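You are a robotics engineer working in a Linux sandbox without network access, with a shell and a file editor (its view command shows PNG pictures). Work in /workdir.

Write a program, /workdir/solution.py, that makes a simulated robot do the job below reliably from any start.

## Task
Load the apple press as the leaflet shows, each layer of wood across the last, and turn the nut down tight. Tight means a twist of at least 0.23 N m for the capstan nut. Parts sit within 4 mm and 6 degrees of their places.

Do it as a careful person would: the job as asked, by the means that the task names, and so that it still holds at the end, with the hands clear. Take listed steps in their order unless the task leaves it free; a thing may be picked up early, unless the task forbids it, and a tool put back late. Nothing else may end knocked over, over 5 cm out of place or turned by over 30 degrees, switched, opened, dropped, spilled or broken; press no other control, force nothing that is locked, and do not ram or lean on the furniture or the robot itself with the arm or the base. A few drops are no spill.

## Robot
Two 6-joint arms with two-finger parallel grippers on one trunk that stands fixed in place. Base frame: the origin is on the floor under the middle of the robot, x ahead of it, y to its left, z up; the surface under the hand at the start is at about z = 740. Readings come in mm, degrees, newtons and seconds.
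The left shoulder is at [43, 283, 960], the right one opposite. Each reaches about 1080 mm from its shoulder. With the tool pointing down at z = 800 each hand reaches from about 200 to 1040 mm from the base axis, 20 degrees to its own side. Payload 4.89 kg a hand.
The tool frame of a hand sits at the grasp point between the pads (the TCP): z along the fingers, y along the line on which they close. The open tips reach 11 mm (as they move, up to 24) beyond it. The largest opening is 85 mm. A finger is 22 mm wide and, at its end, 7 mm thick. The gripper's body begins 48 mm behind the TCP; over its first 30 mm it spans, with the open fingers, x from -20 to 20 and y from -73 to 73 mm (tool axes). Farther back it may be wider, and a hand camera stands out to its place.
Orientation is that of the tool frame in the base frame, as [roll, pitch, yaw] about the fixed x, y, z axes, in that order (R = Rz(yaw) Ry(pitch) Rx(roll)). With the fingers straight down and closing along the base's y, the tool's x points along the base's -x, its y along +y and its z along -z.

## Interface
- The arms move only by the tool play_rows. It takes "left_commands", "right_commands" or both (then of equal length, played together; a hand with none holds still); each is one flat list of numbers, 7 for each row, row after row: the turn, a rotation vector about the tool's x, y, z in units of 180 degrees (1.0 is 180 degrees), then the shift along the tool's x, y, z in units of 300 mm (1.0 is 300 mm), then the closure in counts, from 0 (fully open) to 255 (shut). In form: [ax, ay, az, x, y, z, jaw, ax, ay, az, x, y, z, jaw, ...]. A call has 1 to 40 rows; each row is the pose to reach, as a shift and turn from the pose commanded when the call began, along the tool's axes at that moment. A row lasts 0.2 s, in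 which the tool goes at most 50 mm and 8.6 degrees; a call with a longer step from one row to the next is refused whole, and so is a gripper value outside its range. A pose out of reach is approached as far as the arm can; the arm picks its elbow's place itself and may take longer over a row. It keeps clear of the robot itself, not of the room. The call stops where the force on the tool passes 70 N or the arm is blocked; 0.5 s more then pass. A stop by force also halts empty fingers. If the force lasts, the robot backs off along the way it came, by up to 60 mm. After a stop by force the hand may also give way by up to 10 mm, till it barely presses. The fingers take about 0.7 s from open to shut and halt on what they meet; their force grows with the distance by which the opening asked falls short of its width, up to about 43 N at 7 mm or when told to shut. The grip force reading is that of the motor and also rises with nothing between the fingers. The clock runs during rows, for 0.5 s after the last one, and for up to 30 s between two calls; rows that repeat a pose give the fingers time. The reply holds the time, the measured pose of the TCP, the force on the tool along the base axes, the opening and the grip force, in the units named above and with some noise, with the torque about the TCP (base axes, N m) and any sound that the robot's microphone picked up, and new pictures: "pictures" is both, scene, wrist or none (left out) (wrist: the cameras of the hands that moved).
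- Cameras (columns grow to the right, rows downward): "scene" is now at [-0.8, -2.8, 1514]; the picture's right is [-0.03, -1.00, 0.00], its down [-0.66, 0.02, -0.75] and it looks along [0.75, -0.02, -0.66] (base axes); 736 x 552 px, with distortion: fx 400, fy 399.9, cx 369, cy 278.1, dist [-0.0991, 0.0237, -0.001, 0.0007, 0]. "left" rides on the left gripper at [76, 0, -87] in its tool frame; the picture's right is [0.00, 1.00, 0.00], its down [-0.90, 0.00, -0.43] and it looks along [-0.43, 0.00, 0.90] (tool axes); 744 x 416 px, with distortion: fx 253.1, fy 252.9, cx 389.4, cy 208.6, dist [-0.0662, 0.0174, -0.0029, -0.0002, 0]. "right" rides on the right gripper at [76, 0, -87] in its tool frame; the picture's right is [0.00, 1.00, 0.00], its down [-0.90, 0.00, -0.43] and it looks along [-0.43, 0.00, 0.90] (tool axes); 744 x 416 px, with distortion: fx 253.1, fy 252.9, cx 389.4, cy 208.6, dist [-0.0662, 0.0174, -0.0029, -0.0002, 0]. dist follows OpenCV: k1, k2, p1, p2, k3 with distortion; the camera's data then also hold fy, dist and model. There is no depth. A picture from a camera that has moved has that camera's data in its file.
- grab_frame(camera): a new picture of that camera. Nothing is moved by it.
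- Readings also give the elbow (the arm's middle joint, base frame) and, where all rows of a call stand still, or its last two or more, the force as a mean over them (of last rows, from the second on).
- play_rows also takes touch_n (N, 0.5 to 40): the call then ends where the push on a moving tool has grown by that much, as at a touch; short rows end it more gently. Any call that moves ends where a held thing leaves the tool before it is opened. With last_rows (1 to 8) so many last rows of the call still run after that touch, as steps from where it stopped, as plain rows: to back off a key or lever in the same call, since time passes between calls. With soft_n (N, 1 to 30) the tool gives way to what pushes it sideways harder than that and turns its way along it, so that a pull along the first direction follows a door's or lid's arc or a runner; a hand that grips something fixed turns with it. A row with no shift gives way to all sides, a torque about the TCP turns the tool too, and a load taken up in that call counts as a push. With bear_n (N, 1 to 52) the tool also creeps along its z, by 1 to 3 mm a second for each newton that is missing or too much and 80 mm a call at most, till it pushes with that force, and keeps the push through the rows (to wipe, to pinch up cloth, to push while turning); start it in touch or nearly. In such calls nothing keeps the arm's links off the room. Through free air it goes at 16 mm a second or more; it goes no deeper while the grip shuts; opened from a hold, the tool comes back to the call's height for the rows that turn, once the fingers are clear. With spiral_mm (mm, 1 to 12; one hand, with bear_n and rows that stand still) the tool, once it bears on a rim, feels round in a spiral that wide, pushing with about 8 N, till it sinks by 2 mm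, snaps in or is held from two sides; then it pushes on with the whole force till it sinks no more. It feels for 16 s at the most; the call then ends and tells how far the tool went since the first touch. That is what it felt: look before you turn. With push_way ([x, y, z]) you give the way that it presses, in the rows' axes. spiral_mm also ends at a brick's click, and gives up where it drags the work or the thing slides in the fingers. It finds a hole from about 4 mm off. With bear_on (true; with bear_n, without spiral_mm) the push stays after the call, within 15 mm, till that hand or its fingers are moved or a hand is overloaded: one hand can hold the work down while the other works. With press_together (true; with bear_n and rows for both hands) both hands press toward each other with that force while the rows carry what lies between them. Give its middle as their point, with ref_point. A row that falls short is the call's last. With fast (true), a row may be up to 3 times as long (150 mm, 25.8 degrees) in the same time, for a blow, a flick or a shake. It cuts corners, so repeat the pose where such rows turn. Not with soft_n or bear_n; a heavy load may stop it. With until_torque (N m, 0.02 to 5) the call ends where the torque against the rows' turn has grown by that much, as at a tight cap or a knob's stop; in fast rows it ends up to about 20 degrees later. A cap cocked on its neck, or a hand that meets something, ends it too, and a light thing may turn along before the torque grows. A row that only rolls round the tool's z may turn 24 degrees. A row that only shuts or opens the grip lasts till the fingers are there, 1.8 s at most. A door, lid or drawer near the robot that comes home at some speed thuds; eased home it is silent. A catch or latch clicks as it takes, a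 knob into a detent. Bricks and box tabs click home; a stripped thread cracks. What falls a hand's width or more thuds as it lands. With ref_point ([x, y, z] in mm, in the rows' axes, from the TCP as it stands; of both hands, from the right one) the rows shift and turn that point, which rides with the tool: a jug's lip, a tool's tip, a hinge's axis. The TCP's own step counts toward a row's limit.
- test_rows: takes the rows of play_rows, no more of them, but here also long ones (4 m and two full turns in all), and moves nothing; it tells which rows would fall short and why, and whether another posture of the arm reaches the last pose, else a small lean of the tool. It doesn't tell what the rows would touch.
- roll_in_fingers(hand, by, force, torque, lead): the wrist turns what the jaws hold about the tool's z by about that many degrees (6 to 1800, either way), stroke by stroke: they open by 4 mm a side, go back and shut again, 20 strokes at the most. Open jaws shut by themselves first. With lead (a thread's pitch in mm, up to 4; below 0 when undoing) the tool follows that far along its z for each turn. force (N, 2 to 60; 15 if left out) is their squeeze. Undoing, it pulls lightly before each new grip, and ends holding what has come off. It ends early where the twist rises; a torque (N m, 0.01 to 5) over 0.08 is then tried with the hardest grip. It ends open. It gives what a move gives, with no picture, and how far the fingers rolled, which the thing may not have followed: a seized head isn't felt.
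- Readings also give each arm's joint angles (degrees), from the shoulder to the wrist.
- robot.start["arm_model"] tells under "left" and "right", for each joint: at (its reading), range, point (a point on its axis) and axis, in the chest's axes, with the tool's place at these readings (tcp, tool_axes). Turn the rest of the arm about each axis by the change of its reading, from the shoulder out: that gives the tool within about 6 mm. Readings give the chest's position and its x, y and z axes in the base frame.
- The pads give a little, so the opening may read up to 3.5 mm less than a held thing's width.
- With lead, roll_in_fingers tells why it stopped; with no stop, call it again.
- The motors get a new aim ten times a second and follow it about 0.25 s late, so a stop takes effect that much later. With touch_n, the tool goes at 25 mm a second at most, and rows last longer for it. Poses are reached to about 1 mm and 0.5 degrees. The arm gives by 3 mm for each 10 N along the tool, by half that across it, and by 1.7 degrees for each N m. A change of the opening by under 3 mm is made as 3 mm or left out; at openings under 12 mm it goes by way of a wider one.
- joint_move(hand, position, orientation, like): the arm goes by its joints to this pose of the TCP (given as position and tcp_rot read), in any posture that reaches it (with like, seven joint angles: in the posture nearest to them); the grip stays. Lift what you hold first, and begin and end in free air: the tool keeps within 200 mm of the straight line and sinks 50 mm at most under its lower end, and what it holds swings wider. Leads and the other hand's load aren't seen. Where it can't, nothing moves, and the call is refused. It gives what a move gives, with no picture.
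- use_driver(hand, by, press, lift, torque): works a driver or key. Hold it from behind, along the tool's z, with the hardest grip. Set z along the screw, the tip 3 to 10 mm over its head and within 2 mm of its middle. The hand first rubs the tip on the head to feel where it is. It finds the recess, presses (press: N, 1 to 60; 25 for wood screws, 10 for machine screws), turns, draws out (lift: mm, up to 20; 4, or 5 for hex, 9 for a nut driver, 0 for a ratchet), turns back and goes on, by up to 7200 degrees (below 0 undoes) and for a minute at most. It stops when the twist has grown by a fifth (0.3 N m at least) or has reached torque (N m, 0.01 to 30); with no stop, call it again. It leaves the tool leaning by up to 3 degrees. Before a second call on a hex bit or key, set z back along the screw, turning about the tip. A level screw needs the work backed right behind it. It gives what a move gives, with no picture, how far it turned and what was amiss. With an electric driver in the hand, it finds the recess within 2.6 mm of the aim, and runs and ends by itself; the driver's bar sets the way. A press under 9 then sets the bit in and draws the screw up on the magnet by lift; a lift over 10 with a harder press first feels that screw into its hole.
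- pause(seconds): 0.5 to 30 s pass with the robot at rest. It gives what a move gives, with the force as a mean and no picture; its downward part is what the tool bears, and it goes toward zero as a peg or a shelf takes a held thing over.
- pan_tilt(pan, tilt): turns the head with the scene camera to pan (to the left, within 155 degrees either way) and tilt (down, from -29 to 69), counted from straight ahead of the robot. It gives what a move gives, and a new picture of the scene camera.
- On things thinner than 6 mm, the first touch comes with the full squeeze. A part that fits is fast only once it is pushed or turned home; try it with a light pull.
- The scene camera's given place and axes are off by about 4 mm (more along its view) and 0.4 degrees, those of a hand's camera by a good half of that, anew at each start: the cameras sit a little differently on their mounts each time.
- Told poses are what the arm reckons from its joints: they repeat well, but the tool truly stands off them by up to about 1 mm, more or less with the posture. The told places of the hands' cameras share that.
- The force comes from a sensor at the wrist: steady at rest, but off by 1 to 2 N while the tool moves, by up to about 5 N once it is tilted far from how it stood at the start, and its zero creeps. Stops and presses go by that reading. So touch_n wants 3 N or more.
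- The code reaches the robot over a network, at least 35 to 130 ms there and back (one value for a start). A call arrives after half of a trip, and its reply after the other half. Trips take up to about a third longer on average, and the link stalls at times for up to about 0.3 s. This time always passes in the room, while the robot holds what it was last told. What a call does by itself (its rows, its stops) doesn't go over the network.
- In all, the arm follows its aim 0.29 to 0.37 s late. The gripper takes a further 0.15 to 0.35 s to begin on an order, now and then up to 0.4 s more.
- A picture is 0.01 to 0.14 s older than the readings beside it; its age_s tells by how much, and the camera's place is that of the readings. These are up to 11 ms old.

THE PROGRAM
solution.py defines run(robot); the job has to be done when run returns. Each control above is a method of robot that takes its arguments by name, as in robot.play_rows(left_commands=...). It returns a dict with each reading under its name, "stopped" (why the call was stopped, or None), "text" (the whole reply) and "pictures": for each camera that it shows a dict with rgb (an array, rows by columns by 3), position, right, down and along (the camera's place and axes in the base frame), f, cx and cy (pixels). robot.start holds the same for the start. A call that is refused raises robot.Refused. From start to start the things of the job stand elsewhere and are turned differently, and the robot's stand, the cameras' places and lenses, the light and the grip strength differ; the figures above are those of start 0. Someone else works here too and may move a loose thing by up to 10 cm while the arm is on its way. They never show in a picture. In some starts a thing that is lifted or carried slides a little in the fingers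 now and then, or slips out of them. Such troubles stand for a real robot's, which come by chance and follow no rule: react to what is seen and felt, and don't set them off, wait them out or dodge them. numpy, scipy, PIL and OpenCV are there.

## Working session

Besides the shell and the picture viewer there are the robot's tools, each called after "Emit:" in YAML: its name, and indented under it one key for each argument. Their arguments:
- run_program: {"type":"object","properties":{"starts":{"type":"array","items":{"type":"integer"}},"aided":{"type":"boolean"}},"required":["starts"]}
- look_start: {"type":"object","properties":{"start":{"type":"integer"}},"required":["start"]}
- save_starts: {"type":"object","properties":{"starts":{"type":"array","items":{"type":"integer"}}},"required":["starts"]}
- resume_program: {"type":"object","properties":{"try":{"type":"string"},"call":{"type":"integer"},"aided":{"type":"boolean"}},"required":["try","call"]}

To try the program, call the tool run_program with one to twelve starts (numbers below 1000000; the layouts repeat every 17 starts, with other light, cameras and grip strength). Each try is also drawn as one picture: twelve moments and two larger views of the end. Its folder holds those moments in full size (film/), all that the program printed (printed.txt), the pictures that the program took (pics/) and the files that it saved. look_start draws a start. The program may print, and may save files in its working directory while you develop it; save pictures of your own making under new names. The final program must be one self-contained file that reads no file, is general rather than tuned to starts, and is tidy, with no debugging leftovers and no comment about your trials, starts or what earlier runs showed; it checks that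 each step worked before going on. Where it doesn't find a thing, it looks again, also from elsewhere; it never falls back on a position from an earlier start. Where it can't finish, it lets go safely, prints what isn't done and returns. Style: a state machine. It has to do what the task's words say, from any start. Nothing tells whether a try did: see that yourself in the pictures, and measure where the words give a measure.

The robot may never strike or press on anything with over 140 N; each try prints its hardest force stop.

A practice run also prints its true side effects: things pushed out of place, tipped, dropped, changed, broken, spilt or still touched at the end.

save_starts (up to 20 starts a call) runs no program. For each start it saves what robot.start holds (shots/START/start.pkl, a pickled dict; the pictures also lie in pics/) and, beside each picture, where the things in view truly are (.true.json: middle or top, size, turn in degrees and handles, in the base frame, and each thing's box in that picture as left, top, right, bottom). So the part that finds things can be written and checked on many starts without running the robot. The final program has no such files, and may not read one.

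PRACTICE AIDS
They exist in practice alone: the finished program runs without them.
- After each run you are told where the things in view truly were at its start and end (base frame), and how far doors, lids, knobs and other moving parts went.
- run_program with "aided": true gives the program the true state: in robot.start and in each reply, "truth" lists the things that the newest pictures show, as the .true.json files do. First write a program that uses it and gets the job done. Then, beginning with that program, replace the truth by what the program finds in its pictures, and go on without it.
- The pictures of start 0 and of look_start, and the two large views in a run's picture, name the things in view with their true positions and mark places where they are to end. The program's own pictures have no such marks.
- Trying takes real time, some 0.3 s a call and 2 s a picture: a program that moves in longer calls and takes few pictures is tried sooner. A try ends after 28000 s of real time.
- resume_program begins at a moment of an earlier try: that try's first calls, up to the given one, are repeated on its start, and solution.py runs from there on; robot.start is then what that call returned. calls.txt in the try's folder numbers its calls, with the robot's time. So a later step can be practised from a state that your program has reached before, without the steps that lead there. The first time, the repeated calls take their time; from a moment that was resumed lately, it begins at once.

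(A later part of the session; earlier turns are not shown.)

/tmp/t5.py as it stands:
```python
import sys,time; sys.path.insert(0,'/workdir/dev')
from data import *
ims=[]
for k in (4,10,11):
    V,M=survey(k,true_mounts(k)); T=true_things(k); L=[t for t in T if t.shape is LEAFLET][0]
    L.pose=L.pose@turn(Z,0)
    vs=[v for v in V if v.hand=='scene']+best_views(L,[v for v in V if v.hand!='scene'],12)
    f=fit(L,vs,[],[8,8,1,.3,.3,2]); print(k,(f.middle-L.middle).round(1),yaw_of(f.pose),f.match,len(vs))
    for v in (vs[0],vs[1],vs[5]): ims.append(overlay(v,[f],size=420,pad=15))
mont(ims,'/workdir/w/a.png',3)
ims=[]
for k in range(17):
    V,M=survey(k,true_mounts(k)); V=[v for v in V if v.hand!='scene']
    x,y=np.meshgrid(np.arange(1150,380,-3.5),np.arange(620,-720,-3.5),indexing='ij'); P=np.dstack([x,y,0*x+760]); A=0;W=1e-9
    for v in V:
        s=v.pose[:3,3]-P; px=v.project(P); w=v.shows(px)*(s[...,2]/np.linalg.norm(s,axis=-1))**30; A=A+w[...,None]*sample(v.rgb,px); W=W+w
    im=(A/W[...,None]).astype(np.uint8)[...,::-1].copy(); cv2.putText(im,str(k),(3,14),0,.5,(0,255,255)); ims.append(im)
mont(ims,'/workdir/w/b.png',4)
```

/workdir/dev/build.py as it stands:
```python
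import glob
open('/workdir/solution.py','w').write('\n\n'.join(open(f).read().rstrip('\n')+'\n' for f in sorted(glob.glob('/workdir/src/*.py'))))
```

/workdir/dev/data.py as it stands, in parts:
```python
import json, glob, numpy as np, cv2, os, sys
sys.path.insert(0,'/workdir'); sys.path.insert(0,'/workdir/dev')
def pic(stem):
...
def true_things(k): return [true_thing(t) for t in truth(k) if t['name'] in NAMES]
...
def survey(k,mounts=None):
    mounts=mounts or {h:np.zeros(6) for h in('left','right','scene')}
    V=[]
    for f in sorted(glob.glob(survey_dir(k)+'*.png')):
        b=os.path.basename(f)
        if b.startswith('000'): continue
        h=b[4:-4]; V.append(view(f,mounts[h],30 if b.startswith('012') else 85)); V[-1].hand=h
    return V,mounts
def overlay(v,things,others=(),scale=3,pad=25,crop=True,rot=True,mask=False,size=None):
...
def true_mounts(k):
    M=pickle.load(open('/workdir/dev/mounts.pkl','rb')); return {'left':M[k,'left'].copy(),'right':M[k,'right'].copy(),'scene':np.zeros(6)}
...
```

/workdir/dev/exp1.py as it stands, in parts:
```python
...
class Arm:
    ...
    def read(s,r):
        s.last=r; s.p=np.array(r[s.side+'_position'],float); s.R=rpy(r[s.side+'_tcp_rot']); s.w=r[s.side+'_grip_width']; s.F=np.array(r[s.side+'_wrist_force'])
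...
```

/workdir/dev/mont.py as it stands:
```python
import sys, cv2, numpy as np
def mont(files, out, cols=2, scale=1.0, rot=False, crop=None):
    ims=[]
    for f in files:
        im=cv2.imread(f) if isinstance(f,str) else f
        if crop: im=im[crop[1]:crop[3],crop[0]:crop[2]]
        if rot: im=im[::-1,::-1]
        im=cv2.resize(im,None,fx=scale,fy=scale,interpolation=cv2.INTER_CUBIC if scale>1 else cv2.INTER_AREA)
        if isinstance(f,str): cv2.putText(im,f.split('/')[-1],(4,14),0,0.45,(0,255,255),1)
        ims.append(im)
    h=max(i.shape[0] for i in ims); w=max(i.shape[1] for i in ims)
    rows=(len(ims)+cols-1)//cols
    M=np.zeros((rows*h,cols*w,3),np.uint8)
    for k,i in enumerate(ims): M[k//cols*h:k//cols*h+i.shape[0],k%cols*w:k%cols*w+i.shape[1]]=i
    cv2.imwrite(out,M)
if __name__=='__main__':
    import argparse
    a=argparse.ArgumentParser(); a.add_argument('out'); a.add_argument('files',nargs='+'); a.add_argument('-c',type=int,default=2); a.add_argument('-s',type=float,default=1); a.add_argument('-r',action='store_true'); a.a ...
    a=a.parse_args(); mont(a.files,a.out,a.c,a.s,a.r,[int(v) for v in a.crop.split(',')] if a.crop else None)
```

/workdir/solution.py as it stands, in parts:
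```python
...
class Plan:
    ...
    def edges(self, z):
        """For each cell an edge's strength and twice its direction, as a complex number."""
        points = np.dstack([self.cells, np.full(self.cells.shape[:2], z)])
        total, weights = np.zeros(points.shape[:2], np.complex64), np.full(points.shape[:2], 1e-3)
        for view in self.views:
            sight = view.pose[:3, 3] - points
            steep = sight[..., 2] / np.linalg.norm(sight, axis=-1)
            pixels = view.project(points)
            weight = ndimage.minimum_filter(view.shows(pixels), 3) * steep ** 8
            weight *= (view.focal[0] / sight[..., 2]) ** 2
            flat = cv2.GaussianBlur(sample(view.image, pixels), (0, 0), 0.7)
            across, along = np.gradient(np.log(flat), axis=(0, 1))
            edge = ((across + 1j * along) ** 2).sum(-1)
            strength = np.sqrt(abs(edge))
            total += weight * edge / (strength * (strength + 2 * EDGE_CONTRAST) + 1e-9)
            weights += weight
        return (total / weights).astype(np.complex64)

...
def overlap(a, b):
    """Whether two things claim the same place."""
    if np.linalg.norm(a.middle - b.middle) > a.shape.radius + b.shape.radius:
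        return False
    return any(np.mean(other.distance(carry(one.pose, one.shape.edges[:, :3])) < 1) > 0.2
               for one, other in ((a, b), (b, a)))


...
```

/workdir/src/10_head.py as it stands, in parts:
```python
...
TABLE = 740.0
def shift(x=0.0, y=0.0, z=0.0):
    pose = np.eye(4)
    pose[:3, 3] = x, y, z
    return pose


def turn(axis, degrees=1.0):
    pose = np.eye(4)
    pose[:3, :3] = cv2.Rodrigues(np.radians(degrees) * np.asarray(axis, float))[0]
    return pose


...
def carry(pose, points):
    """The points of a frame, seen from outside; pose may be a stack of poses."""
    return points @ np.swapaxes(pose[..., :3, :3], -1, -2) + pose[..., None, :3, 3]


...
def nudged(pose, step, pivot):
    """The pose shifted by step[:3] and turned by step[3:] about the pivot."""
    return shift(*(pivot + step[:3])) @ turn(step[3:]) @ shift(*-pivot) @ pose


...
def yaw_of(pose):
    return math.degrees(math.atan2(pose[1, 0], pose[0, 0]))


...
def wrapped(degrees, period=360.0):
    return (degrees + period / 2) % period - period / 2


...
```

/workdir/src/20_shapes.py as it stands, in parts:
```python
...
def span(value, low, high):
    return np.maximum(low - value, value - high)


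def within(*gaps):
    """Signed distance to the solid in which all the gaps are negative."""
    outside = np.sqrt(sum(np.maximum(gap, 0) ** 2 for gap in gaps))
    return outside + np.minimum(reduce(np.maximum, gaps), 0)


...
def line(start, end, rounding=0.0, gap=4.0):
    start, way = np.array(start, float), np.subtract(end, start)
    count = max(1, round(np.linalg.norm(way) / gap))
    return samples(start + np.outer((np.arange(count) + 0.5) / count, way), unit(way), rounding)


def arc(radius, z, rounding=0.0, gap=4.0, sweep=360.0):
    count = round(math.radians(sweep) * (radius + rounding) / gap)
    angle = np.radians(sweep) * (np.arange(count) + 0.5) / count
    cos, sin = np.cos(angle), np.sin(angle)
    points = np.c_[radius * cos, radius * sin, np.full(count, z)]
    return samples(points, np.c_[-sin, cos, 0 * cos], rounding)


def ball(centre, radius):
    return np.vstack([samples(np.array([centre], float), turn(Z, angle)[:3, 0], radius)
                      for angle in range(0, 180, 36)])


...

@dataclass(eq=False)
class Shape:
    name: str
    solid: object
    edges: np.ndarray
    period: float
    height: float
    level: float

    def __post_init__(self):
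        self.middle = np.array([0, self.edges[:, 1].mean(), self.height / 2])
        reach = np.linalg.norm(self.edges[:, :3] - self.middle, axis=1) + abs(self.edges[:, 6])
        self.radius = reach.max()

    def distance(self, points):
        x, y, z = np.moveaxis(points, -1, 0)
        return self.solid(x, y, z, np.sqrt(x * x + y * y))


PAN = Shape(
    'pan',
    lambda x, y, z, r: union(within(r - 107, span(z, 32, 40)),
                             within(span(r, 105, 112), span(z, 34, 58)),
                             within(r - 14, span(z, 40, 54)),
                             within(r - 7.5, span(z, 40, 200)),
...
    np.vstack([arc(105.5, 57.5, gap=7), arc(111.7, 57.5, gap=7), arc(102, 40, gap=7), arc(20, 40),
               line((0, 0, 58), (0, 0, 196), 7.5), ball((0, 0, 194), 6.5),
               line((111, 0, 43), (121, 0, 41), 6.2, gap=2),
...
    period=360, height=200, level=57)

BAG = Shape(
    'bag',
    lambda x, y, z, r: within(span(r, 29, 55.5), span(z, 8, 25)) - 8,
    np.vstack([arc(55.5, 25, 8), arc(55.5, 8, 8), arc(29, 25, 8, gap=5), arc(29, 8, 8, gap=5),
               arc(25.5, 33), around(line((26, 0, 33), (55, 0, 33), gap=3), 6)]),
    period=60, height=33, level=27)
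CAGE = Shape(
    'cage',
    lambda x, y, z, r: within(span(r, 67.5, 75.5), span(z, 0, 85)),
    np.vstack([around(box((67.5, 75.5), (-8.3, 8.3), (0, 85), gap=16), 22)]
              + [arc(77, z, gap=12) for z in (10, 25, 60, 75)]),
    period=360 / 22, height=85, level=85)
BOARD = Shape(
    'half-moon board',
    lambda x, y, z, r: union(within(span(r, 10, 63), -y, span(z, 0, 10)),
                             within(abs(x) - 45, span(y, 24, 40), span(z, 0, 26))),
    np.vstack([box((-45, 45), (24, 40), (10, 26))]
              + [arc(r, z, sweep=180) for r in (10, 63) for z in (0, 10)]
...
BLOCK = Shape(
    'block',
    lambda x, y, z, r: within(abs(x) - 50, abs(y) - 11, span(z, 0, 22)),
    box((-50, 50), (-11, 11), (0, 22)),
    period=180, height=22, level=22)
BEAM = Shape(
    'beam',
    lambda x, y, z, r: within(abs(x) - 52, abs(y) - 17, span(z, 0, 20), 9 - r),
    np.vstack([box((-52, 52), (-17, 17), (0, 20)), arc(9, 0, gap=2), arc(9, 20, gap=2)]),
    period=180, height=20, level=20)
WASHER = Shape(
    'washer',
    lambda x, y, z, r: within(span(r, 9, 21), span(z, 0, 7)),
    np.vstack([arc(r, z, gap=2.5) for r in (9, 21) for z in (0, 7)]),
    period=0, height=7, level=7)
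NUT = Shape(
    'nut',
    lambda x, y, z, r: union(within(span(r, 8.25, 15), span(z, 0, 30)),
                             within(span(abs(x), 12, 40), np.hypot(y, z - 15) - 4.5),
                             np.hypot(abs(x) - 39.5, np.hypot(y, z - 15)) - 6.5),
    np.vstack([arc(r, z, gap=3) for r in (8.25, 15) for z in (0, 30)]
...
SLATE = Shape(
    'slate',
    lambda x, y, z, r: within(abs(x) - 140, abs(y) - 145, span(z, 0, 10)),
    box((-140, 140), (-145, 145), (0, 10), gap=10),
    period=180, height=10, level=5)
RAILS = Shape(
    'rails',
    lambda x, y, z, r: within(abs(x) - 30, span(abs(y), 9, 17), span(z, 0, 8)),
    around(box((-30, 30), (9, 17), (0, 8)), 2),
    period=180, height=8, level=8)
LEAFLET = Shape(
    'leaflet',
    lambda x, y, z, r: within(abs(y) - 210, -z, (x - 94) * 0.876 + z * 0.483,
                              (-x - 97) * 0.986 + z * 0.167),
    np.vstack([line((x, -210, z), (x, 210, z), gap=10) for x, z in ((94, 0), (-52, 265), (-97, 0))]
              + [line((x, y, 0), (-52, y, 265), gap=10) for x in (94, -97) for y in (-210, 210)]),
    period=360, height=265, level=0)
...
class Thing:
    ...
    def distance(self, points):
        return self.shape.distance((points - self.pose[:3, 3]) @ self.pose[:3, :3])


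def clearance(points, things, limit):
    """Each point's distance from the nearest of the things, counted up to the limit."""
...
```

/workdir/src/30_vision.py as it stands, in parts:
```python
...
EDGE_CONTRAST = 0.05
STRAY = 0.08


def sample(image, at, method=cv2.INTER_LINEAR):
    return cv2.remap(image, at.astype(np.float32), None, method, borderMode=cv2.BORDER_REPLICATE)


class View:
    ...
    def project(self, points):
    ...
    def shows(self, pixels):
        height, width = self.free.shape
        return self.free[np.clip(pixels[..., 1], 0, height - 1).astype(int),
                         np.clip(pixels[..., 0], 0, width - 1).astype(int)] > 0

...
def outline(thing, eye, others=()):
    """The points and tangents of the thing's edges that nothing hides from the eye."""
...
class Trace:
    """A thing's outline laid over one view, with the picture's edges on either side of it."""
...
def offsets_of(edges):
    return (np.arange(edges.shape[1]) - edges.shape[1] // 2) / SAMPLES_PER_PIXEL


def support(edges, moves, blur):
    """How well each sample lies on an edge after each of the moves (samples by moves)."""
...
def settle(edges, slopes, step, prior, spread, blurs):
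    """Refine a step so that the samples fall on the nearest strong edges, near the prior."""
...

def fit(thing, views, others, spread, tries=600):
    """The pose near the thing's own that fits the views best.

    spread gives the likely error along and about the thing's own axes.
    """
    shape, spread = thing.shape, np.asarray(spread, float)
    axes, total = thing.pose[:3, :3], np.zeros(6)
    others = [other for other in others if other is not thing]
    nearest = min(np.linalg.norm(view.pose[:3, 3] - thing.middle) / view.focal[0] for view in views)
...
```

View /workdir/w/a.png

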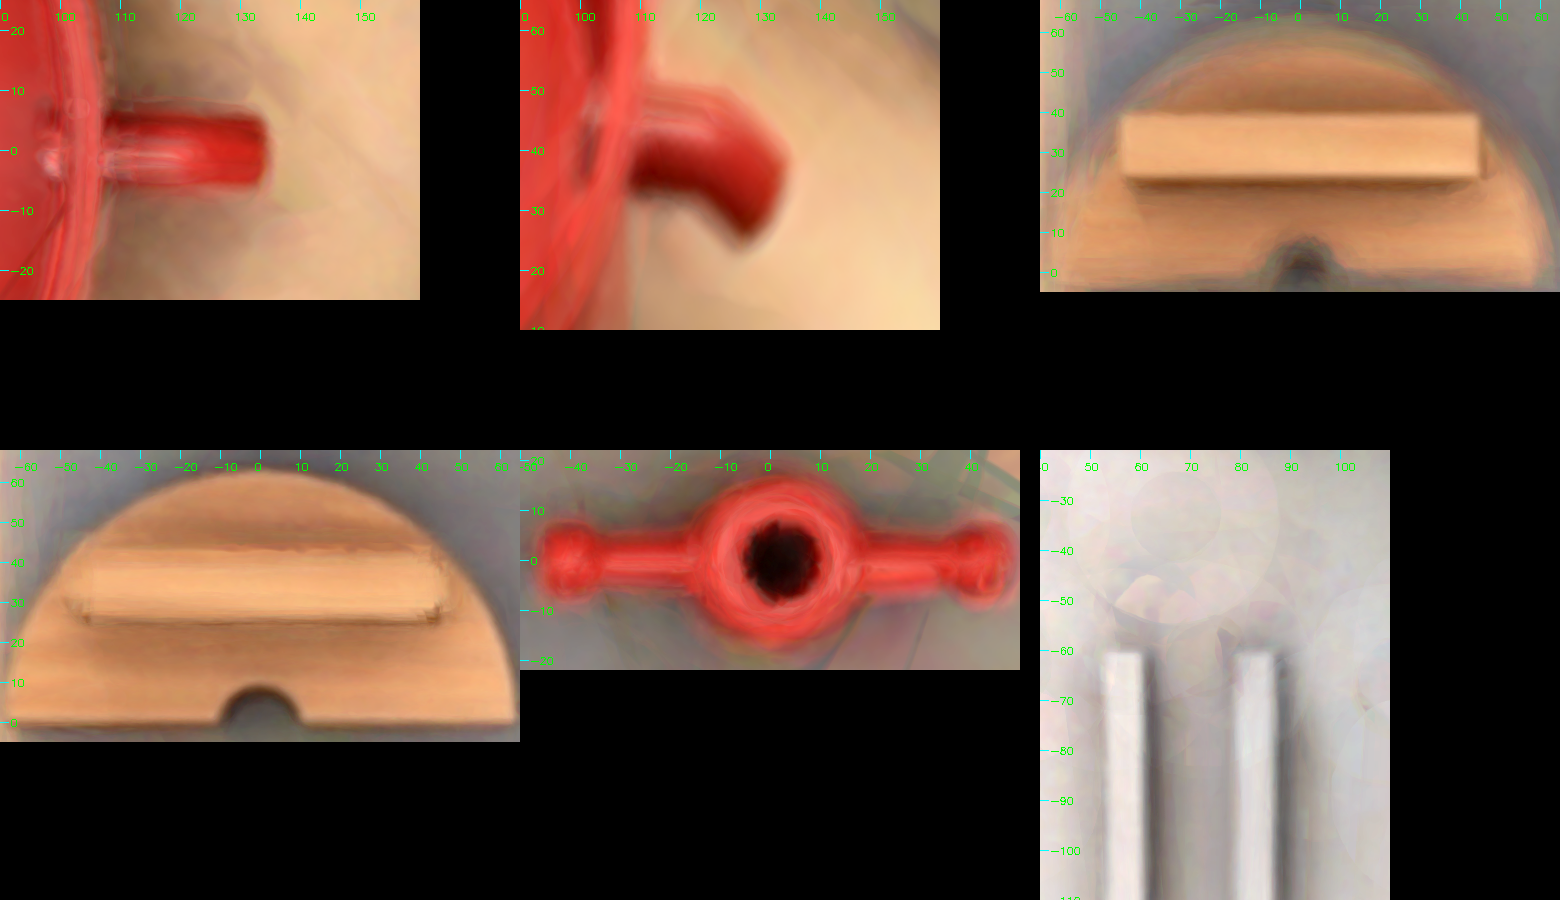

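View /workdir/w/b.png

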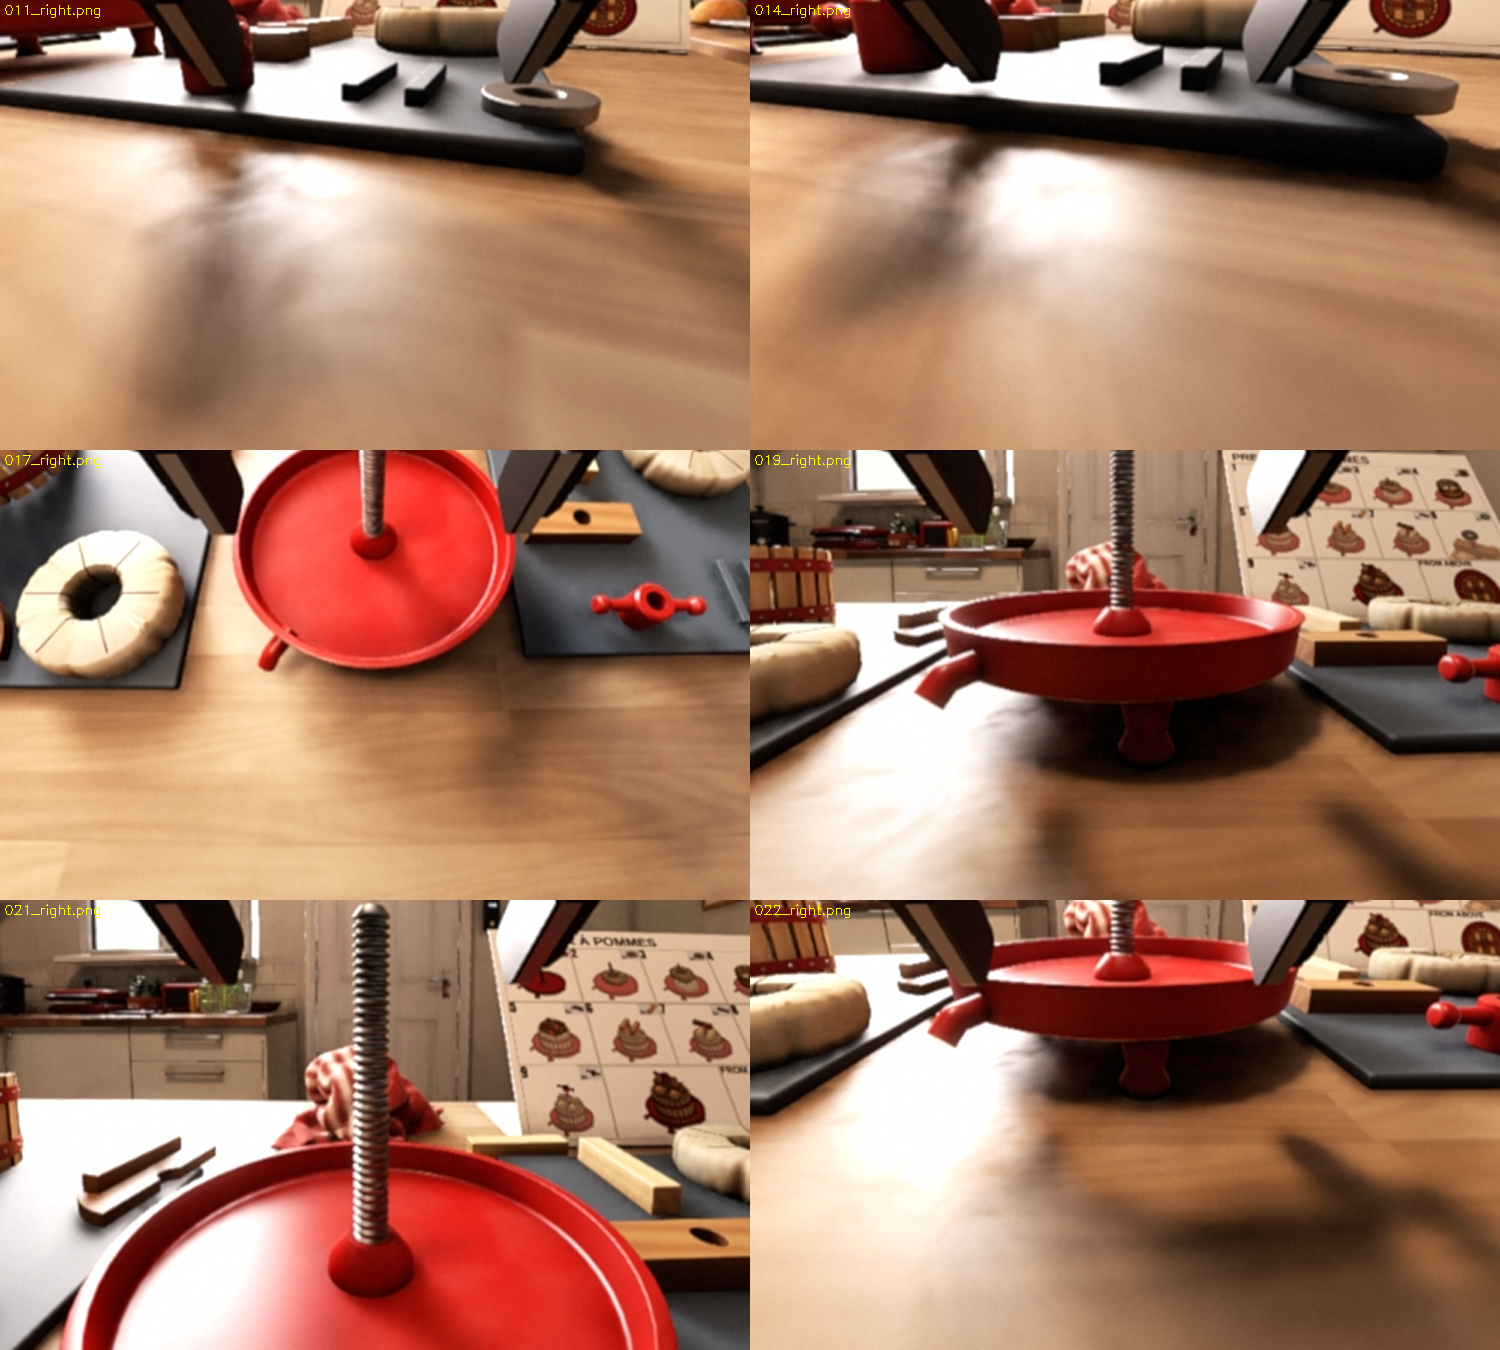

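```bash
cd /workdir; sed -i 's/vs\[5\]/vs[3]/; s/size=420/size=330/' /tmp/t5.py; python3 /tmp/t5.py
```

```text
4 [-0.1 -0.5  1.9] 179.7293659412615 0.6256700781872009 9
10 [1.  0.4 2.1] -0.0064754990665258395 0.6739722027708478 5
11 [-0.2  0.4  1.7] 179.03478308223225 0.6009695362745567 7
```

View /workdir/w/a.png

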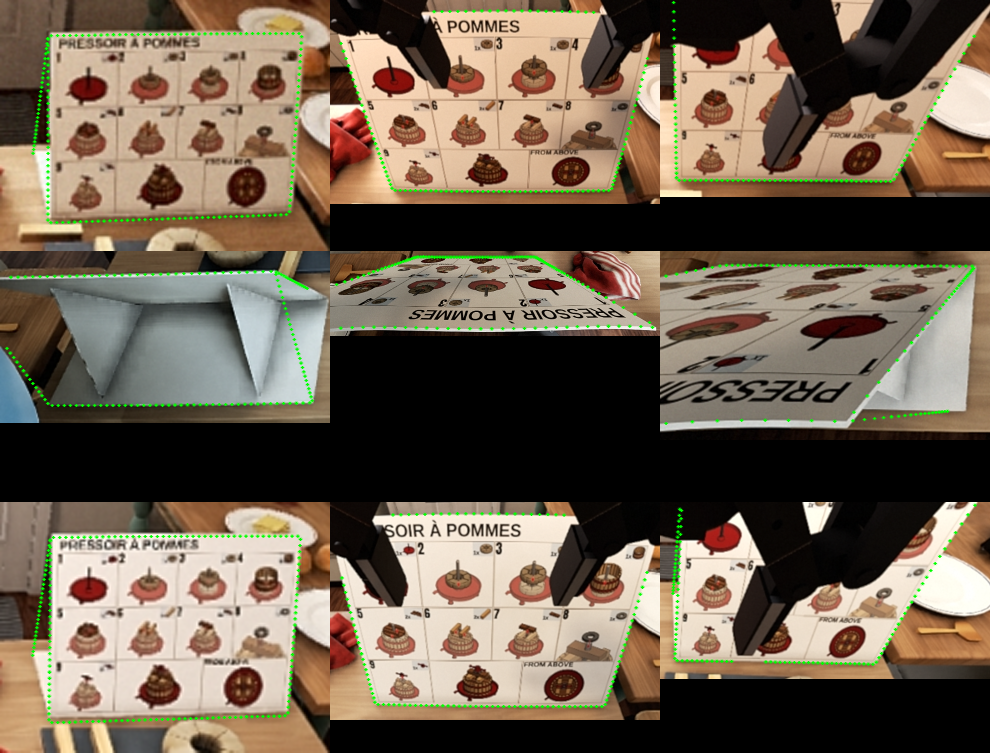

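View /workdir/w/b.png

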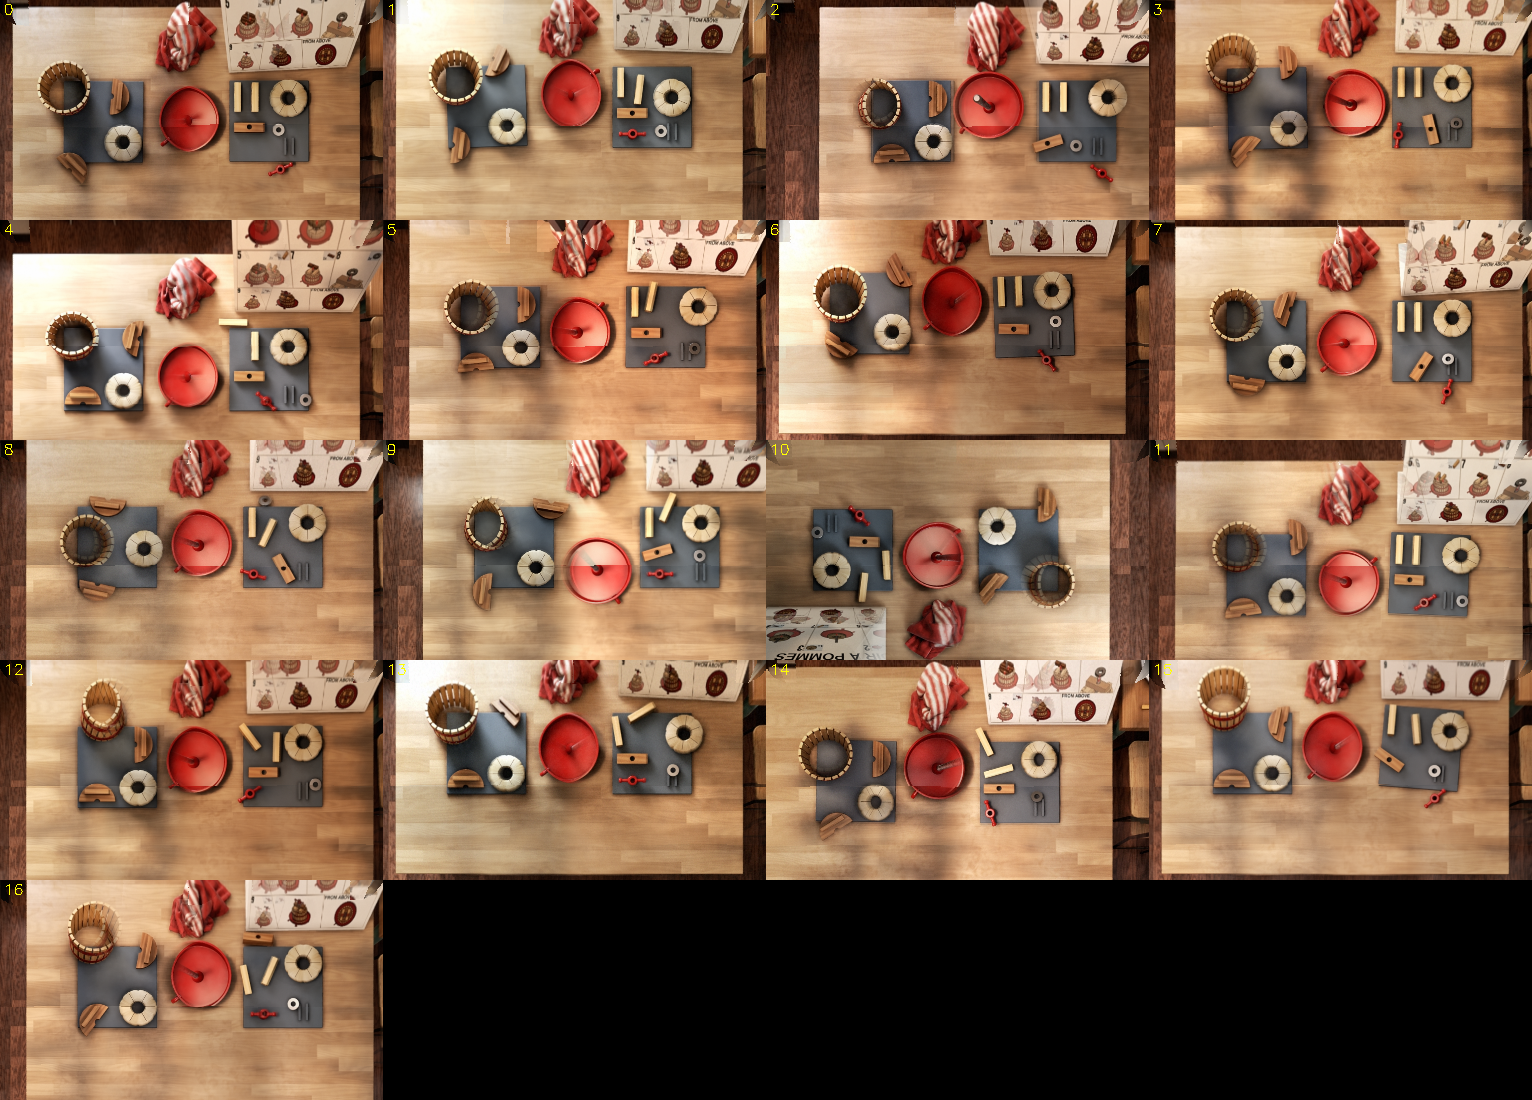

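```bash
cd /workdir; python3 - <<'E'
p='src/20_shapes.py'; s=open(p).read()
s=s.replace("    level: float\n","    levels: tuple = ()\n")
import re
s=re.sub(r"level=(\d+)\)",r"levels=(\1,))",s).replace("levels=(0,)","levels=(0, 265)")
s=s.replace("""                             within(r - 7.5, span(z, 40, 200)),
                             within(span(x, 108, 130), abs(y) - 4, span(z, 34, 42))),""","""                             within(r - 7.5, span(z, 40, 200))),""")
s=s.replace("""ball((0, 0, 194), 6.5),
               line((111, 0, 43), (121, 0, 41), 6.2, gap=2),
               line((121, 0, 41), (131, 0, 32), 6.2, gap=2)]),
    period=360, height=200, levels=(57,))
""","""ball((0, 0, 194), 6.5)]),
    period=0, height=200, levels=(57,))

SPOUT = Shape(
    'spout',
    lambda x, y, z, r: within(span(x, 108, 130), abs(y) - 4, span(z, 34, 42)),
    np.vstack([line((111, 0, 43), (121, 0, 41), 6.2, gap=2),
               line((121, 0, 41), (131, 0, 32), 6.2, gap=2), line((134, -5, 37), (134, 5, 37))]),
    period=360, height=50)
""")
s=s.replace("""              + [line((x, y, 0), (-52, y, 265), gap=10) for x in (94, -97) for y in (-210, 210)]),""","""              + [line((94, y, 0), (-52, y, 265), gap=10) for y in (-210, 210)]),""")
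s=s.replace("period=180, height=8, levels=(8,))","period=180, height=8)")
s=s.replace("""

@dataclass(eq=False)
class Thing:""","""
CLOTH = Shape(
    'cloth',
    lambda x, y, z, r: within(0.87 * (r - 105) + 0.5 * z, span(z, 0, 108)),
    arc(105, 0, gap=20),
    period=0, height=108)


@dataclass(eq=False)
class Thing:""")
open(p,'w').write(s)

p='src/30_vision.py'; s=open(p).read()
s=s[:s.index("def fit(")]+'''def best_step(edges, slopes, prior, spread, tries):
    """The step that lays the samples best on the edges, and the share that it lays on them."""
    reach = offsets_of(edges)[-1]
    starts = [np.zeros(len(spread))]
    if reach > 5:
        random, some = np.random.default_rng(0), slice(None, None, 1 + len(edges) // 400)
        steps = random.normal(size=(tries, len(spread))) * random.uniform(0.2, 1.2, (tries, 1)) * spread
        scores = support(edges[some], slopes[some] @ steps.T, max(1.5, reach / 8)).mean(0)
        starts += list(steps[np.argsort(-scores)[:6]])
    blurs = np.geomspace(max(1.5, reach / 6), 0.8, 8)
    steps = np.array([settle(edges, slopes, start, prior, spread, blurs) for start in starts])
    scores = support(edges, slopes @ steps.T, 1.0).mean(0)
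    best = np.argmax(scores - 0.003 * (((steps - prior) / spread) ** 2).sum(1))
    return steps[best], float(scores[best])


def traces_of(thing, views, others, reach):
    others = [other for other in others if other is not thing]
    traces = (Trace(thing, view, others, reach) for view in views)
    return [trace for trace in traces if len(trace.points) >= 8]


def fit(thing, views, others, spread, axes=None, tries=800):
    """The thing at the pose near its own that fits the views best.

    spread gives the likely error along and about the axes, which are its own unless given.
    """
    spread, total = np.asarray(spread, float), np.zeros(6)
    axes = thing.pose[:3, :3] if axes is None else axes
    others = [other for other in others if other is not thing]
    pixel = min((np.linalg.norm(view.pose[:3, 3] - thing.middle) / view.focal[0] for view in views),
                default=1.0)
    doubt = spread[:2].max() + np.radians(spread[3:].max()) * min(thing.shape.radius, 60)
    for reach in (int(np.clip(2 * doubt / pixel, 5, 36)), 5, 4):
        traces = traces_of(thing, views, others, reach)
        if not traces:
            return Thing(thing.shape, thing.pose)
        step, match = best_step(np.vstack([trace.edges() for trace in traces]),
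                                np.vstack([trace.slopes(thing.middle, axes) for trace in traces]),
                                -total, spread, tries)
        total += step
        pose = nudged(thing.pose, np.r_[axes @ step[:3], axes @ step[3:]], thing.middle)
        thing = Thing(thing.shape, pose, match)
    return thing


def calibrate(mount, views, things):
    """Correct a camera's mount so that all its views agree on where the things are."""
    things = [Thing(thing.shape, thing.pose) for thing in things]
    spread = np.concatenate([MOUNT_ERROR] + [STANDING if thing.shape in (PAN, SLATE) else LYING
                                             for thing in things])
    total = np.r_[mount, np.zeros(6 * len(things))]
    for reach in (5 if mount.any() else 16, 5, 4):
        edges, slopes = [], []
        for k, thing in enumerate(things, 1):
            for trace in traces_of(thing, best_views(thing, views, 8), things, reach):
                eye = trace.view.pose
                rows = np.zeros((len(trace.points), len(spread)))
                rows[:, :6] = -trace.slopes(eye[:3, 3], eye[:3, :3])
                rows[:, 6 * k:6 * k + 6] = trace.slopes(thing.middle)
                edges.append(trace.edges())
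                slopes.append(rows)
        if not edges:
            return
        step, _ = best_step(np.vstack(edges), np.vstack(slopes), -total, spread, 8000)
        total += step
        mount += step[:6]
        for k, thing in enumerate(things, 1):
            thing.pose = nudged(thing.pose, step[6 * k:6 * k + 6], thing.middle)


def best_views(thing, views, count):
    """The views that show the thing largest and most completely."""
    points = carry(thing.pose, thing.shape.edges[::5, :3])

    def worth(view):
        sight = view.pose[:3, 3] - thing.middle
        shown = view.shows(view.project(points)).mean()
        return shown ** 2 * view.focal[0] * sight[2] / (sight @ sight)
    return [view for view in sorted(views, key=worth, reverse=True)[:count] if worth(view) > 0.02]
'''
s=s.replace("STRAY = 0.08\n","""STRAY = 0.08
MOUNT_ERROR = (1.7, 1.7, 3.2, 0.16, 0.16, 0.16)
STANDING = (4, 4, 0.2, 0.05, 0.05, 1)
LYING = (3, 3, 6, 7, 7, 4)
""")
open(p,'w').write(s)
E
cat > src/40_search.py <<'E'
# ---------------------------------------------------------------------------------------------
# Searching the table: the views are flattened into plans, and outlines are slid over them
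# ---------------------------------------------------------------------------------------------

class Plan:
    """What the views show from above, at any height, in a rectangle of the table."""

    def __init__(self, views, low, high, cell=2.0):
        self.views, self.cell = views, cell
        xs, ys = (np.arange(a, b, cell) for a, b in zip(low, high))
        self.cells = np.stack(np.meshgrid(xs, ys, indexing='ij'), -1)
        self.size = [fft.next_fast_len(n + 80) for n in self.cells.shape[:2]]
        self.spectrum = lru_cache(None)(lambda z: fft.fft2(self.mean(z, edge_field), self.size))

    def points(self, z):
        return np.dstack([self.cells, np.full(self.cells.shape[:2], z)])

    def mean(self, z, measure):
        """A measure of the flattened views, with most weight on those from straight above."""
        points, total, weights = self.points(z), 0, 1e-4
        for view in self.views:
            sight = view.pose[:3, 3] - points
            pixels = view.project(points)
            weight = (ndimage.minimum_filter(view.shows(pixels), 3) * view.focal[0] ** 2
                      * sight[..., 2] ** 6 / (sight ** 2).sum(-1) ** 4)
            total = total + weight * measure(sample(view.image, pixels))
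            weights = weights + weight
        return total / weights

    def scores(self, shape, base):
        """For each cell, how well the shape's outline fits there at its best yaw, and that yaw."""
        points, tangents = outline(Thing(shape, np.eye(4)), shape.middle + 3000 * Z)
        spots = (points[:, 0] + 1j * points[:, 1]) / self.cell
        ways = -np.exp(2j * np.arctan2(tangents[:, 1], tangents[:, 0]))
        layers = [(self.spectrum(8 * round((base + z) / 8)),
                   (abs(tangents[:, 2]) < 0.8) & (abs(points[:, 2] - z) < 22)) for z in shape.levels]
        rows, columns = self.cells.shape[:2]
        best, yaws = np.full((rows, columns), -1.0), np.zeros((rows, columns))
        for yaw in np.arange(0, shape.period or 1, min(6, 120 * self.cell / shape.radius)):
            rotor, product = np.exp(1j * math.radians(yaw)), 0
            for spectrum, keep in layers:
                at, stencil = np.round(spots[keep] * rotor), np.zeros(self.size, np.complex64)
                np.add.at(stencil, (at.real.astype(int), at.imag.astype(int)), ways[keep] * rotor ** 2)
                product = product + spectrum * fft.fft2(stencil).conj() / keep.sum()
            score = fft.ifft2(product)[:rows, :columns].real
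            yaws[score > best] = yaw
            best = np.maximum(best, score)
        return best, yaws

    def find(self, shape, count, known, spread=LYING, base=TABLE + 5, spare=6):
        """Up to count things of the shape that the views bear out, apart from the known ones."""
        best, yaws = self.scores(shape, base)
        peaks = sorted(map(tuple, np.argwhere(best == ndimage.maximum_filter(best, 7))),
                       key=lambda cell: -best[cell])
        guesses = (Thing(shape, shift(*self.cells[cell], base) @ turn(Z, yaws[cell]))
                   for cell in peaks[:300])
        free = (guess for guess in guesses if not any(overlap(guess, thing) for thing in known))
        fits = [fit(guess, best_views(guess, self.views, 3), known, spread, tries=400)
                for guess in itertools.islice(free, count + spare)]
        found = []
        for thing in sorted(fits, key=lambda thing: -thing.match):
            if (len(found) < count and is_real(thing, self.views)
                    and not any(overlap(thing, other) for other in found + known)):
                found.append(thing)
        return found


def edge_field(image):
    """For each cell an edge's strength and twice its direction, as a complex number."""
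    across, along = np.gradient(np.log(cv2.GaussianBlur(image, (0, 0), 0.7)), axis=(0, 1))
    edge = ((across + 1j * along) ** 2).sum(-1)
    strength = np.sqrt(abs(edge))
    return edge / (strength * (strength + 2 * EDGE_CONTRAST) + 1e-9)


def redness(image):
    return np.log(image[..., 0] * image[..., 2] / image[..., 1] ** 2)


def overlap(a, b):
    """Whether two things claim the same place."""
    if np.linalg.norm(a.middle - b.middle) > a.shape.radius + b.shape.radius:
        return False
    return any(np.mean(other.distance(carry(one.pose, one.shape.edges[:, :3])) < 1) > 0.2
               for one, other in ((a, b), (b, a)))


def is_real(thing, views):
    return thing.match > 0.45


def find_spout(pan, views):
    views = best_views(pan, views, 8)
    fits = [fit(Thing(SPOUT, pan.pose @ turn(Z, yaw)), views, [pan], (0.3, 0.3, 0.3, 0.1, 0.1, 3),
                tries=40) for yaw in range(0, 360, 8)]
    return max(fits, key=lambda spout: spout.match)


def find_rails(slates, views, known):
    """The two low rails that stand near a corner of one slate."""
    guesses = [Thing(RAILS, slate.pose @ turn(Z, yaw) @ shift(70, -90, 10) @ turn(Z, 90))
               for slate in slates for yaw in (0, 180)]
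    fits = [fit(guess, best_views(guess, views, 4), known, (1, 1, 0.3, 0.1, 0.1, 0.5))
            for guess in guesses]
    return sorted(fits, key=lambda rails: -rails.match)[:1]


def find_cloth(plan, known):
    """The largest red patch that belongs to nothing known."""
    points = plan.points(TABLE + 40)
    red = (plan.mean(TABLE + 40, redness) > 0.45) & (clearance(points, known, 30) >= 30)
    patches, count = ndimage.label(ndimage.binary_closing(red, iterations=round(15 / plan.cell)))
    areas = ndimage.sum_labels(red, patches, range(1, count + 1)) * plan.cell ** 2
    if count == 0 or areas.max() < 3000:
        return []
    patch = plan.cells[patches == np.argmax(areas) + 1]
    return [Thing(CLOTH, shift(*(patch.min(0) + patch.max(0)) / 2, TABLE))]
E
python3 dev/build.py; cat > /tmp/t4.py <<'E'
import sys,time; sys.path.insert(0,'/workdir/dev')
from data import *
for k in map(int,sys.argv[1:]):
    A,M=survey(k,true_mounts(k)); T=true_things(k); V=[v for v in A if v.hand!='scene']
    t0=time.time(); plan=Plan(V,(380,-700),(1100,600)); coarse=Plan(A,(250,-800),(1350,800),6)
    pan=plan.find(PAN,1,[],STANDING,TABLE); sp=find_spout(pan[0],V); tp=[t for t in T if t.shape is PAN][0]
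    t1=time.time()
    L=Plan([v for v in A if v.hand=='scene'],(250,-800),(1350,800),6); L.views2=A
    lf=coarse.find(LEAFLET,1,pan,(12,25,1,.2,.2,2),TABLE); t2=time.time()
    sl=plan.find(SLATE,2,[],STANDING,TABLE); known=pan+lf
    for sh,n in ((CAGE,1),(BAG,2),(NUT,1),(BOARD,2),(BEAM,1),(BLOCK,2),(WASHER,1)): known+=plan.find(sh,n,known)
    r=find_rails(sl,V,known); c=find_cloth(coarse,known)
    f=lambda L:[(t.pose[:2,3].round().astype(int).tolist(),round(yaw_of(t.pose)),round(t.match,2)) for t in L]
    print(k,len(known),'spout',round(wrapped(yaw_of(sp.pose)-yaw_of(tp.pose)),1),round(sp.match,2),'leaf',f(lf),'rails',f(r),'cloth',f(c),'slates',f(sl),round(t1-t0),round(t2-t1),round(time.time()-t0))
    pickle.dump([(t.shape.name,t.pose,t.match) for t in known+[sp]+sl+r+c],open('/workdir/dev/world%d.pkl'%k,'wb'))
E
export OMP_NUM_THREADS=1 OPENBLAS_NUM_THREADS=1; python3 /tmp/t4.py 0 1 2 3 4 5 6 7 8 > /tmp/o1 & python3 /tmp/t4.py 9 10 11 12 13 14 15 16 >/tmp/o2; wait; cat /tmp/o1 /tmp/o2
```

```text
0 12 spout 0.3 0.69 leaf [([743, -557], -90, 0.5)] rails [([640, -390], 0, 0.7)] cloth [([1009, -77], 0, 0.0)] slates [([730, -320], 90, 0.69), ([727, 260], 90, 0.57)] 1 1 11
1 12 spout -1.0 0.8 leaf [([653, -556], -90, 0.49)] rails [([690, -390], 0, 0.71)] cloth [([1057, -80], 0, 0.0)] slates [([780, -320], 90, 0.69), ([783, 259], 92, 0.54)] 2 1 11
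2 12 spout -147.8 0.34 leaf [([537, 537], 90, 0.7)] rails [([640, -540], 0, 0.66)] cloth [([1009, -185], 0, 0.0)] slates [([730, 110], 90, 0.62), ([730, -470], 90, 0.58)] 2 1 11
3 12 spout 0.5 0.79 leaf [([448, 11], 0, 0.46)] rails [([690, -440], 0, 0.65)] cloth [([1057, -128], 0, 0.0)] slates [([780, -370], 90, 0.64), ([776, 206], 91, 0.58)] 1 1 10
4 12 spout -0.4 0.76 leaf [([929, -411], 180, 0.59)] rails [([540, -389], 0, 0.66)] cloth [([910, -74], 0, 0.0)] slates [([629, -321], 90, 0.65), ([629, 259], 90, 0.61)] 1 1 11
5 11 spout -0.4 0.72 leaf [] rails [([691, -438], 0, 0.66)] cloth [([1054, -131], 0, 0.0)] slates [([781, -369], 90, 0.63), ([780, 210], 90, 0.6)] 2 1 10
6 12 spout -0.3 0.71 leaf [([308, 137], 0, 0.47)] rails [([733, -388], 2, 0.7)] cloth [([1096, -29], 0, 0.0)] slates [([821, -315], 92, 0.68), ([856, -26], 0, 0.46)] 1 1 9
7 11 spout 0.3 0.73 leaf [] rails [([640, -440], 0, 0.66)] cloth [([1009, -128], 0, 0.0)] slates [([730, -370], 90, 0.62), ([730, 210], 90, 0.56)] 1 1 10
8 11 spout 0.1 0.71 leaf [] rails [([690, -440], 0, 0.67)] cloth [([1060, -128], 0, 0.0)] slates [([780, -370], 90, 0.65), ([780, 210], 90, 0.5)] 1 1 9
9 11 spout 0.4 0.71 leaf [] rails [([690, -490], 0, 0.65)] cloth [([1057, -179], 0, 0.0)] slates [([780, -420], 90, 0.58), ([780, 160], 90, 0.56)] 1 1 10
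10 12 spout 0.1 0.74 leaf [([472, 415], 0, 0.73)] rails [([860, 390], -180, 0.67)] cloth [([475, 67], 0, 0.0)] slates [([770, 320], 90, 0.64), ([772, -260], 90, 0.46)] 2 1 11
11 12 spout -0.4 0.72 leaf [([954, -459], 179, 0.66)] rails [([590, -426], -3, 0.71)] cloth [([961, -128], 0, 0.0)] slates [([683, -361], 87, 0.63), ([680, 210], 90, 0.53)] 1 1 11
12 11 spout 0.2 0.67 leaf [] rails [([693, -440], 0, 0.69)] cloth [([1057, -128], 0, 0.0)] slates [([780, 210], 90, 0.67), ([783, -370], 90, 0.64)] 1 1 11
13 12 spout 0.6 0.66 leaf [([308, 44], 0, 0.58)] rails [([740, -390], 0, 0.56)] cloth [([1105, -89], 0, 0.0)] slates [([830, -320], 90, 0.57), ([830, 260], 90, 0.57)] 1 1 10
14 11 spout -127.5 0.35 leaf [] rails [([635, -335], 0, 0.68)] cloth [([1009, -32], 0, 0.0)] slates [([725, -265], 90, 0.66), ([731, 308], 89, 0.6)] 1 1 10
15 12 spout -0.4 0.66 leaf [([307, 107], 0, 0.56)] rails [([754, -393], -5, 0.54)] cloth [([1108, -83], 0, 0.0)] slates [([830, 260], 90, 0.61), ([848, -332], 85, 0.55)] 1 1 10
16 11 spout -0.5 0.72 leaf [] rails [([689, -440], 0, 0.66)] cloth [([1057, -128], 0, 0.0)] slates [([780, -370], 90, 0.66), ([780, 210], 90, 0.64)] 1 1 10
```

```bash
cd /workdir; cat > /tmp/t6.py <<'E'
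import sys,time; sys.path.insert(0,'/workdir/dev')
from data import *
ims=[]
for k in range(17):
    A,M=survey(k,true_mounts(k)); T=true_things(k); V=[v for v in A if v.hand!='scene']; sc=[v for v in A if v.hand=='scene']
    t0=time.time(); L=Plan(sc,(250,-800),(1350,800),5)
    S.is_real=lambda *a:True
    lf=L.find(LEAFLET,3,[],(12,20,3,.3,.3,2),TABLE,spare=12); t1=time.time()
    f=lambda L:[(t.pose[:2,3].round().astype(int).tolist(),round(yaw_of(t.pose)),round(t.match,2)) for t in L]
    print(k,f(lf),f([fit(l,best_views(l,V,4),[],(8,8,1,.1,.1,1)) for l in lf]),round(t1-t0))
    if k in(2,14):
        tp=[t for t in T if t.shape is PAN][0]; sp=Thing(SPOUT,tp.pose); print(tp.raw)
        for v in best_views(tp,V,8)[:4]: ims.append(overlay(v,[tp,sp],size=350))
mont(ims,'/workdir/w/a.png',4)
E
python3 /tmp/t6.py
```

```text
0 [([1013, -381], -178, 0.84), ([837, -434], 68, 0.4), ([1062, 82], -82, 0.4)] [([1009, -383], -177, 0.78), ([833, -442], 66, 0.15), ([1052, 81], -83, 0.17)] 1
1 [([533, 437], 90, 0.4), ([1050, 75], -83, 0.39), ([991, -119], 82, 0.33)] [([535, 439], 89, 0.09), ([1048, 76], -83, 0.12), ([990, -118], 82, 0.18)] 1
2 [([538, 538], 90, 0.67), ([532, 343], 90, 0.6), ([683, 186], -178, 0.46)] [([538, 537], 90, 0.8), ([523, 346], 90, 0.36), ([678, 199], -180, 0.3)] 1
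{'name': 'apple press pan', 'centre': [773.0, -162.0, 840.0], 'size': [224.0, 224.0, 200.0], 'yaw': -93.0, 'tilt': 0, 'foot_top_z': [740.0, 940.0], 'box': [101, 188, 270, 348]}
3 [([730, 633], -90, 0.46), ([618, 444], 90, 0.43), ([950, -167], 80, 0.34)] [([738, 632], -90, 0.51), ([627, 444], 90, 0.29), ([953, -171], 78, 0.15)] 1
4 [([593, -408], 0, 0.48), ([658, 321], 180, 0.45), ([476, 333], -90, 0.37)] [([581, -414], 0, 0.33), ([656, 331], -179, 0.19), ([468, 339], -90, 0.14)] 1
5 [([1080, -445], 177, 0.81), ([587, 601], 91, 0.39), ([1032, -163], 81, 0.36)] [([1068, -447], 178, 0.72), ([587, 607], 92, 0.07), ([1039, -150], 83, 0.18)] 1
6 [([1145, -382], 179, 0.84), ([505, -15], -1, 0.72), ([317, 130], 0, 0.67)] [([1133, -370], 179, 0.74), ([498, -21], 0, 0.41), ([308, 131], 0, 0.63)] 1
7 [([1144, -221], 77, 0.47), ([750, 633], -90, 0.46), ([994, -192], 81, 0.45)] [([1139, -206], 79, 0.2), ([745, 633], -90, 0.51), ([998, -178], 82, 0.19)] 1
8 [([456, -5], 0, 0.65), ([582, 599], 90, 0.39), ([568, 305], -90, 0.37)] [([448, -2], 0, 0.3), ([582, 609], 90, 0.09), ([571, 303], -91, 0.13)] 1
9 [([459, -50], 0, 0.68), ([557, 582], 91, 0.64), ([546, 373], 90, 0.44)] [([448, -48], 0, 0.28), ([557, 587], 90, 0.73), ([545, 375], 89, 0.13)] 1
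10 [([474, 413], 0, 0.88), ([847, 95], 0, 0.55), ([732, 231], -180, 0.49)] [([472, 416], 0, 0.73), ([839, 93], 0, 0.25), ([741, 238], -180, 0.27)] 1
11 [([642, -474], -1, 0.47), ([822, 633], -90, 0.45), ([681, 266], 178, 0.45)] [([631, -473], -2, 0.26), ([817, 632], -90, 0.49), ([678, 269], 179, 0.14)] 1
12 [([445, 20], -1, 0.67), ([674, 451], 90, 0.39), ([570, 303], -90, 0.38)] [([448, 21], 0, 0.27), ([688, 446], 90, 0.35), ([568, 306], -90, 0.1)] 1
13 [([498, -205], 0, 0.71), ([308, 189], 0, 0.59), ([995, -120], 82, 0.38)] [([499, -201], 0, 0.36), ([308, 185], 0, 0.64), ([1002, -113], 83, 0.19)] 1
14 [([673, -355], -2, 0.53), ([1053, 101], -81, 0.38), ([523, 367], -90, 0.38)] [([673, -353], -2, 0.3), ([1055, 94], -81, 0.2), ([533, 385], -89, 0.16)] 1
{'name': 'apple press pan', 'centre': [770.0, 27.0, 840.0], 'size': [224.0, 224.0, 200.0], 'yaw': -84.0, 'tilt': 0, 'foot_top_z': [740.0, 940.0], 'box': [192, 195, 307, 314]}
15 [([497, 40], 0, 0.64), ([307, 148], 0, 0.56), ([1111, 80], -83, 0.42)] [([498, 40], 0, 0.35), ([307, 143], 0, 0.61), ([1117, 75], -83, 0.16)] 1
16 [([1096, -454], -180, 0.78), ([454, -25], 0, 0.59), ([744, 143], -180, 0.47)] [([1080, -449], -179, 0.66), ([448, -26], 0, 0.31), ([731, 142], -179, 0.28)] 1
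```

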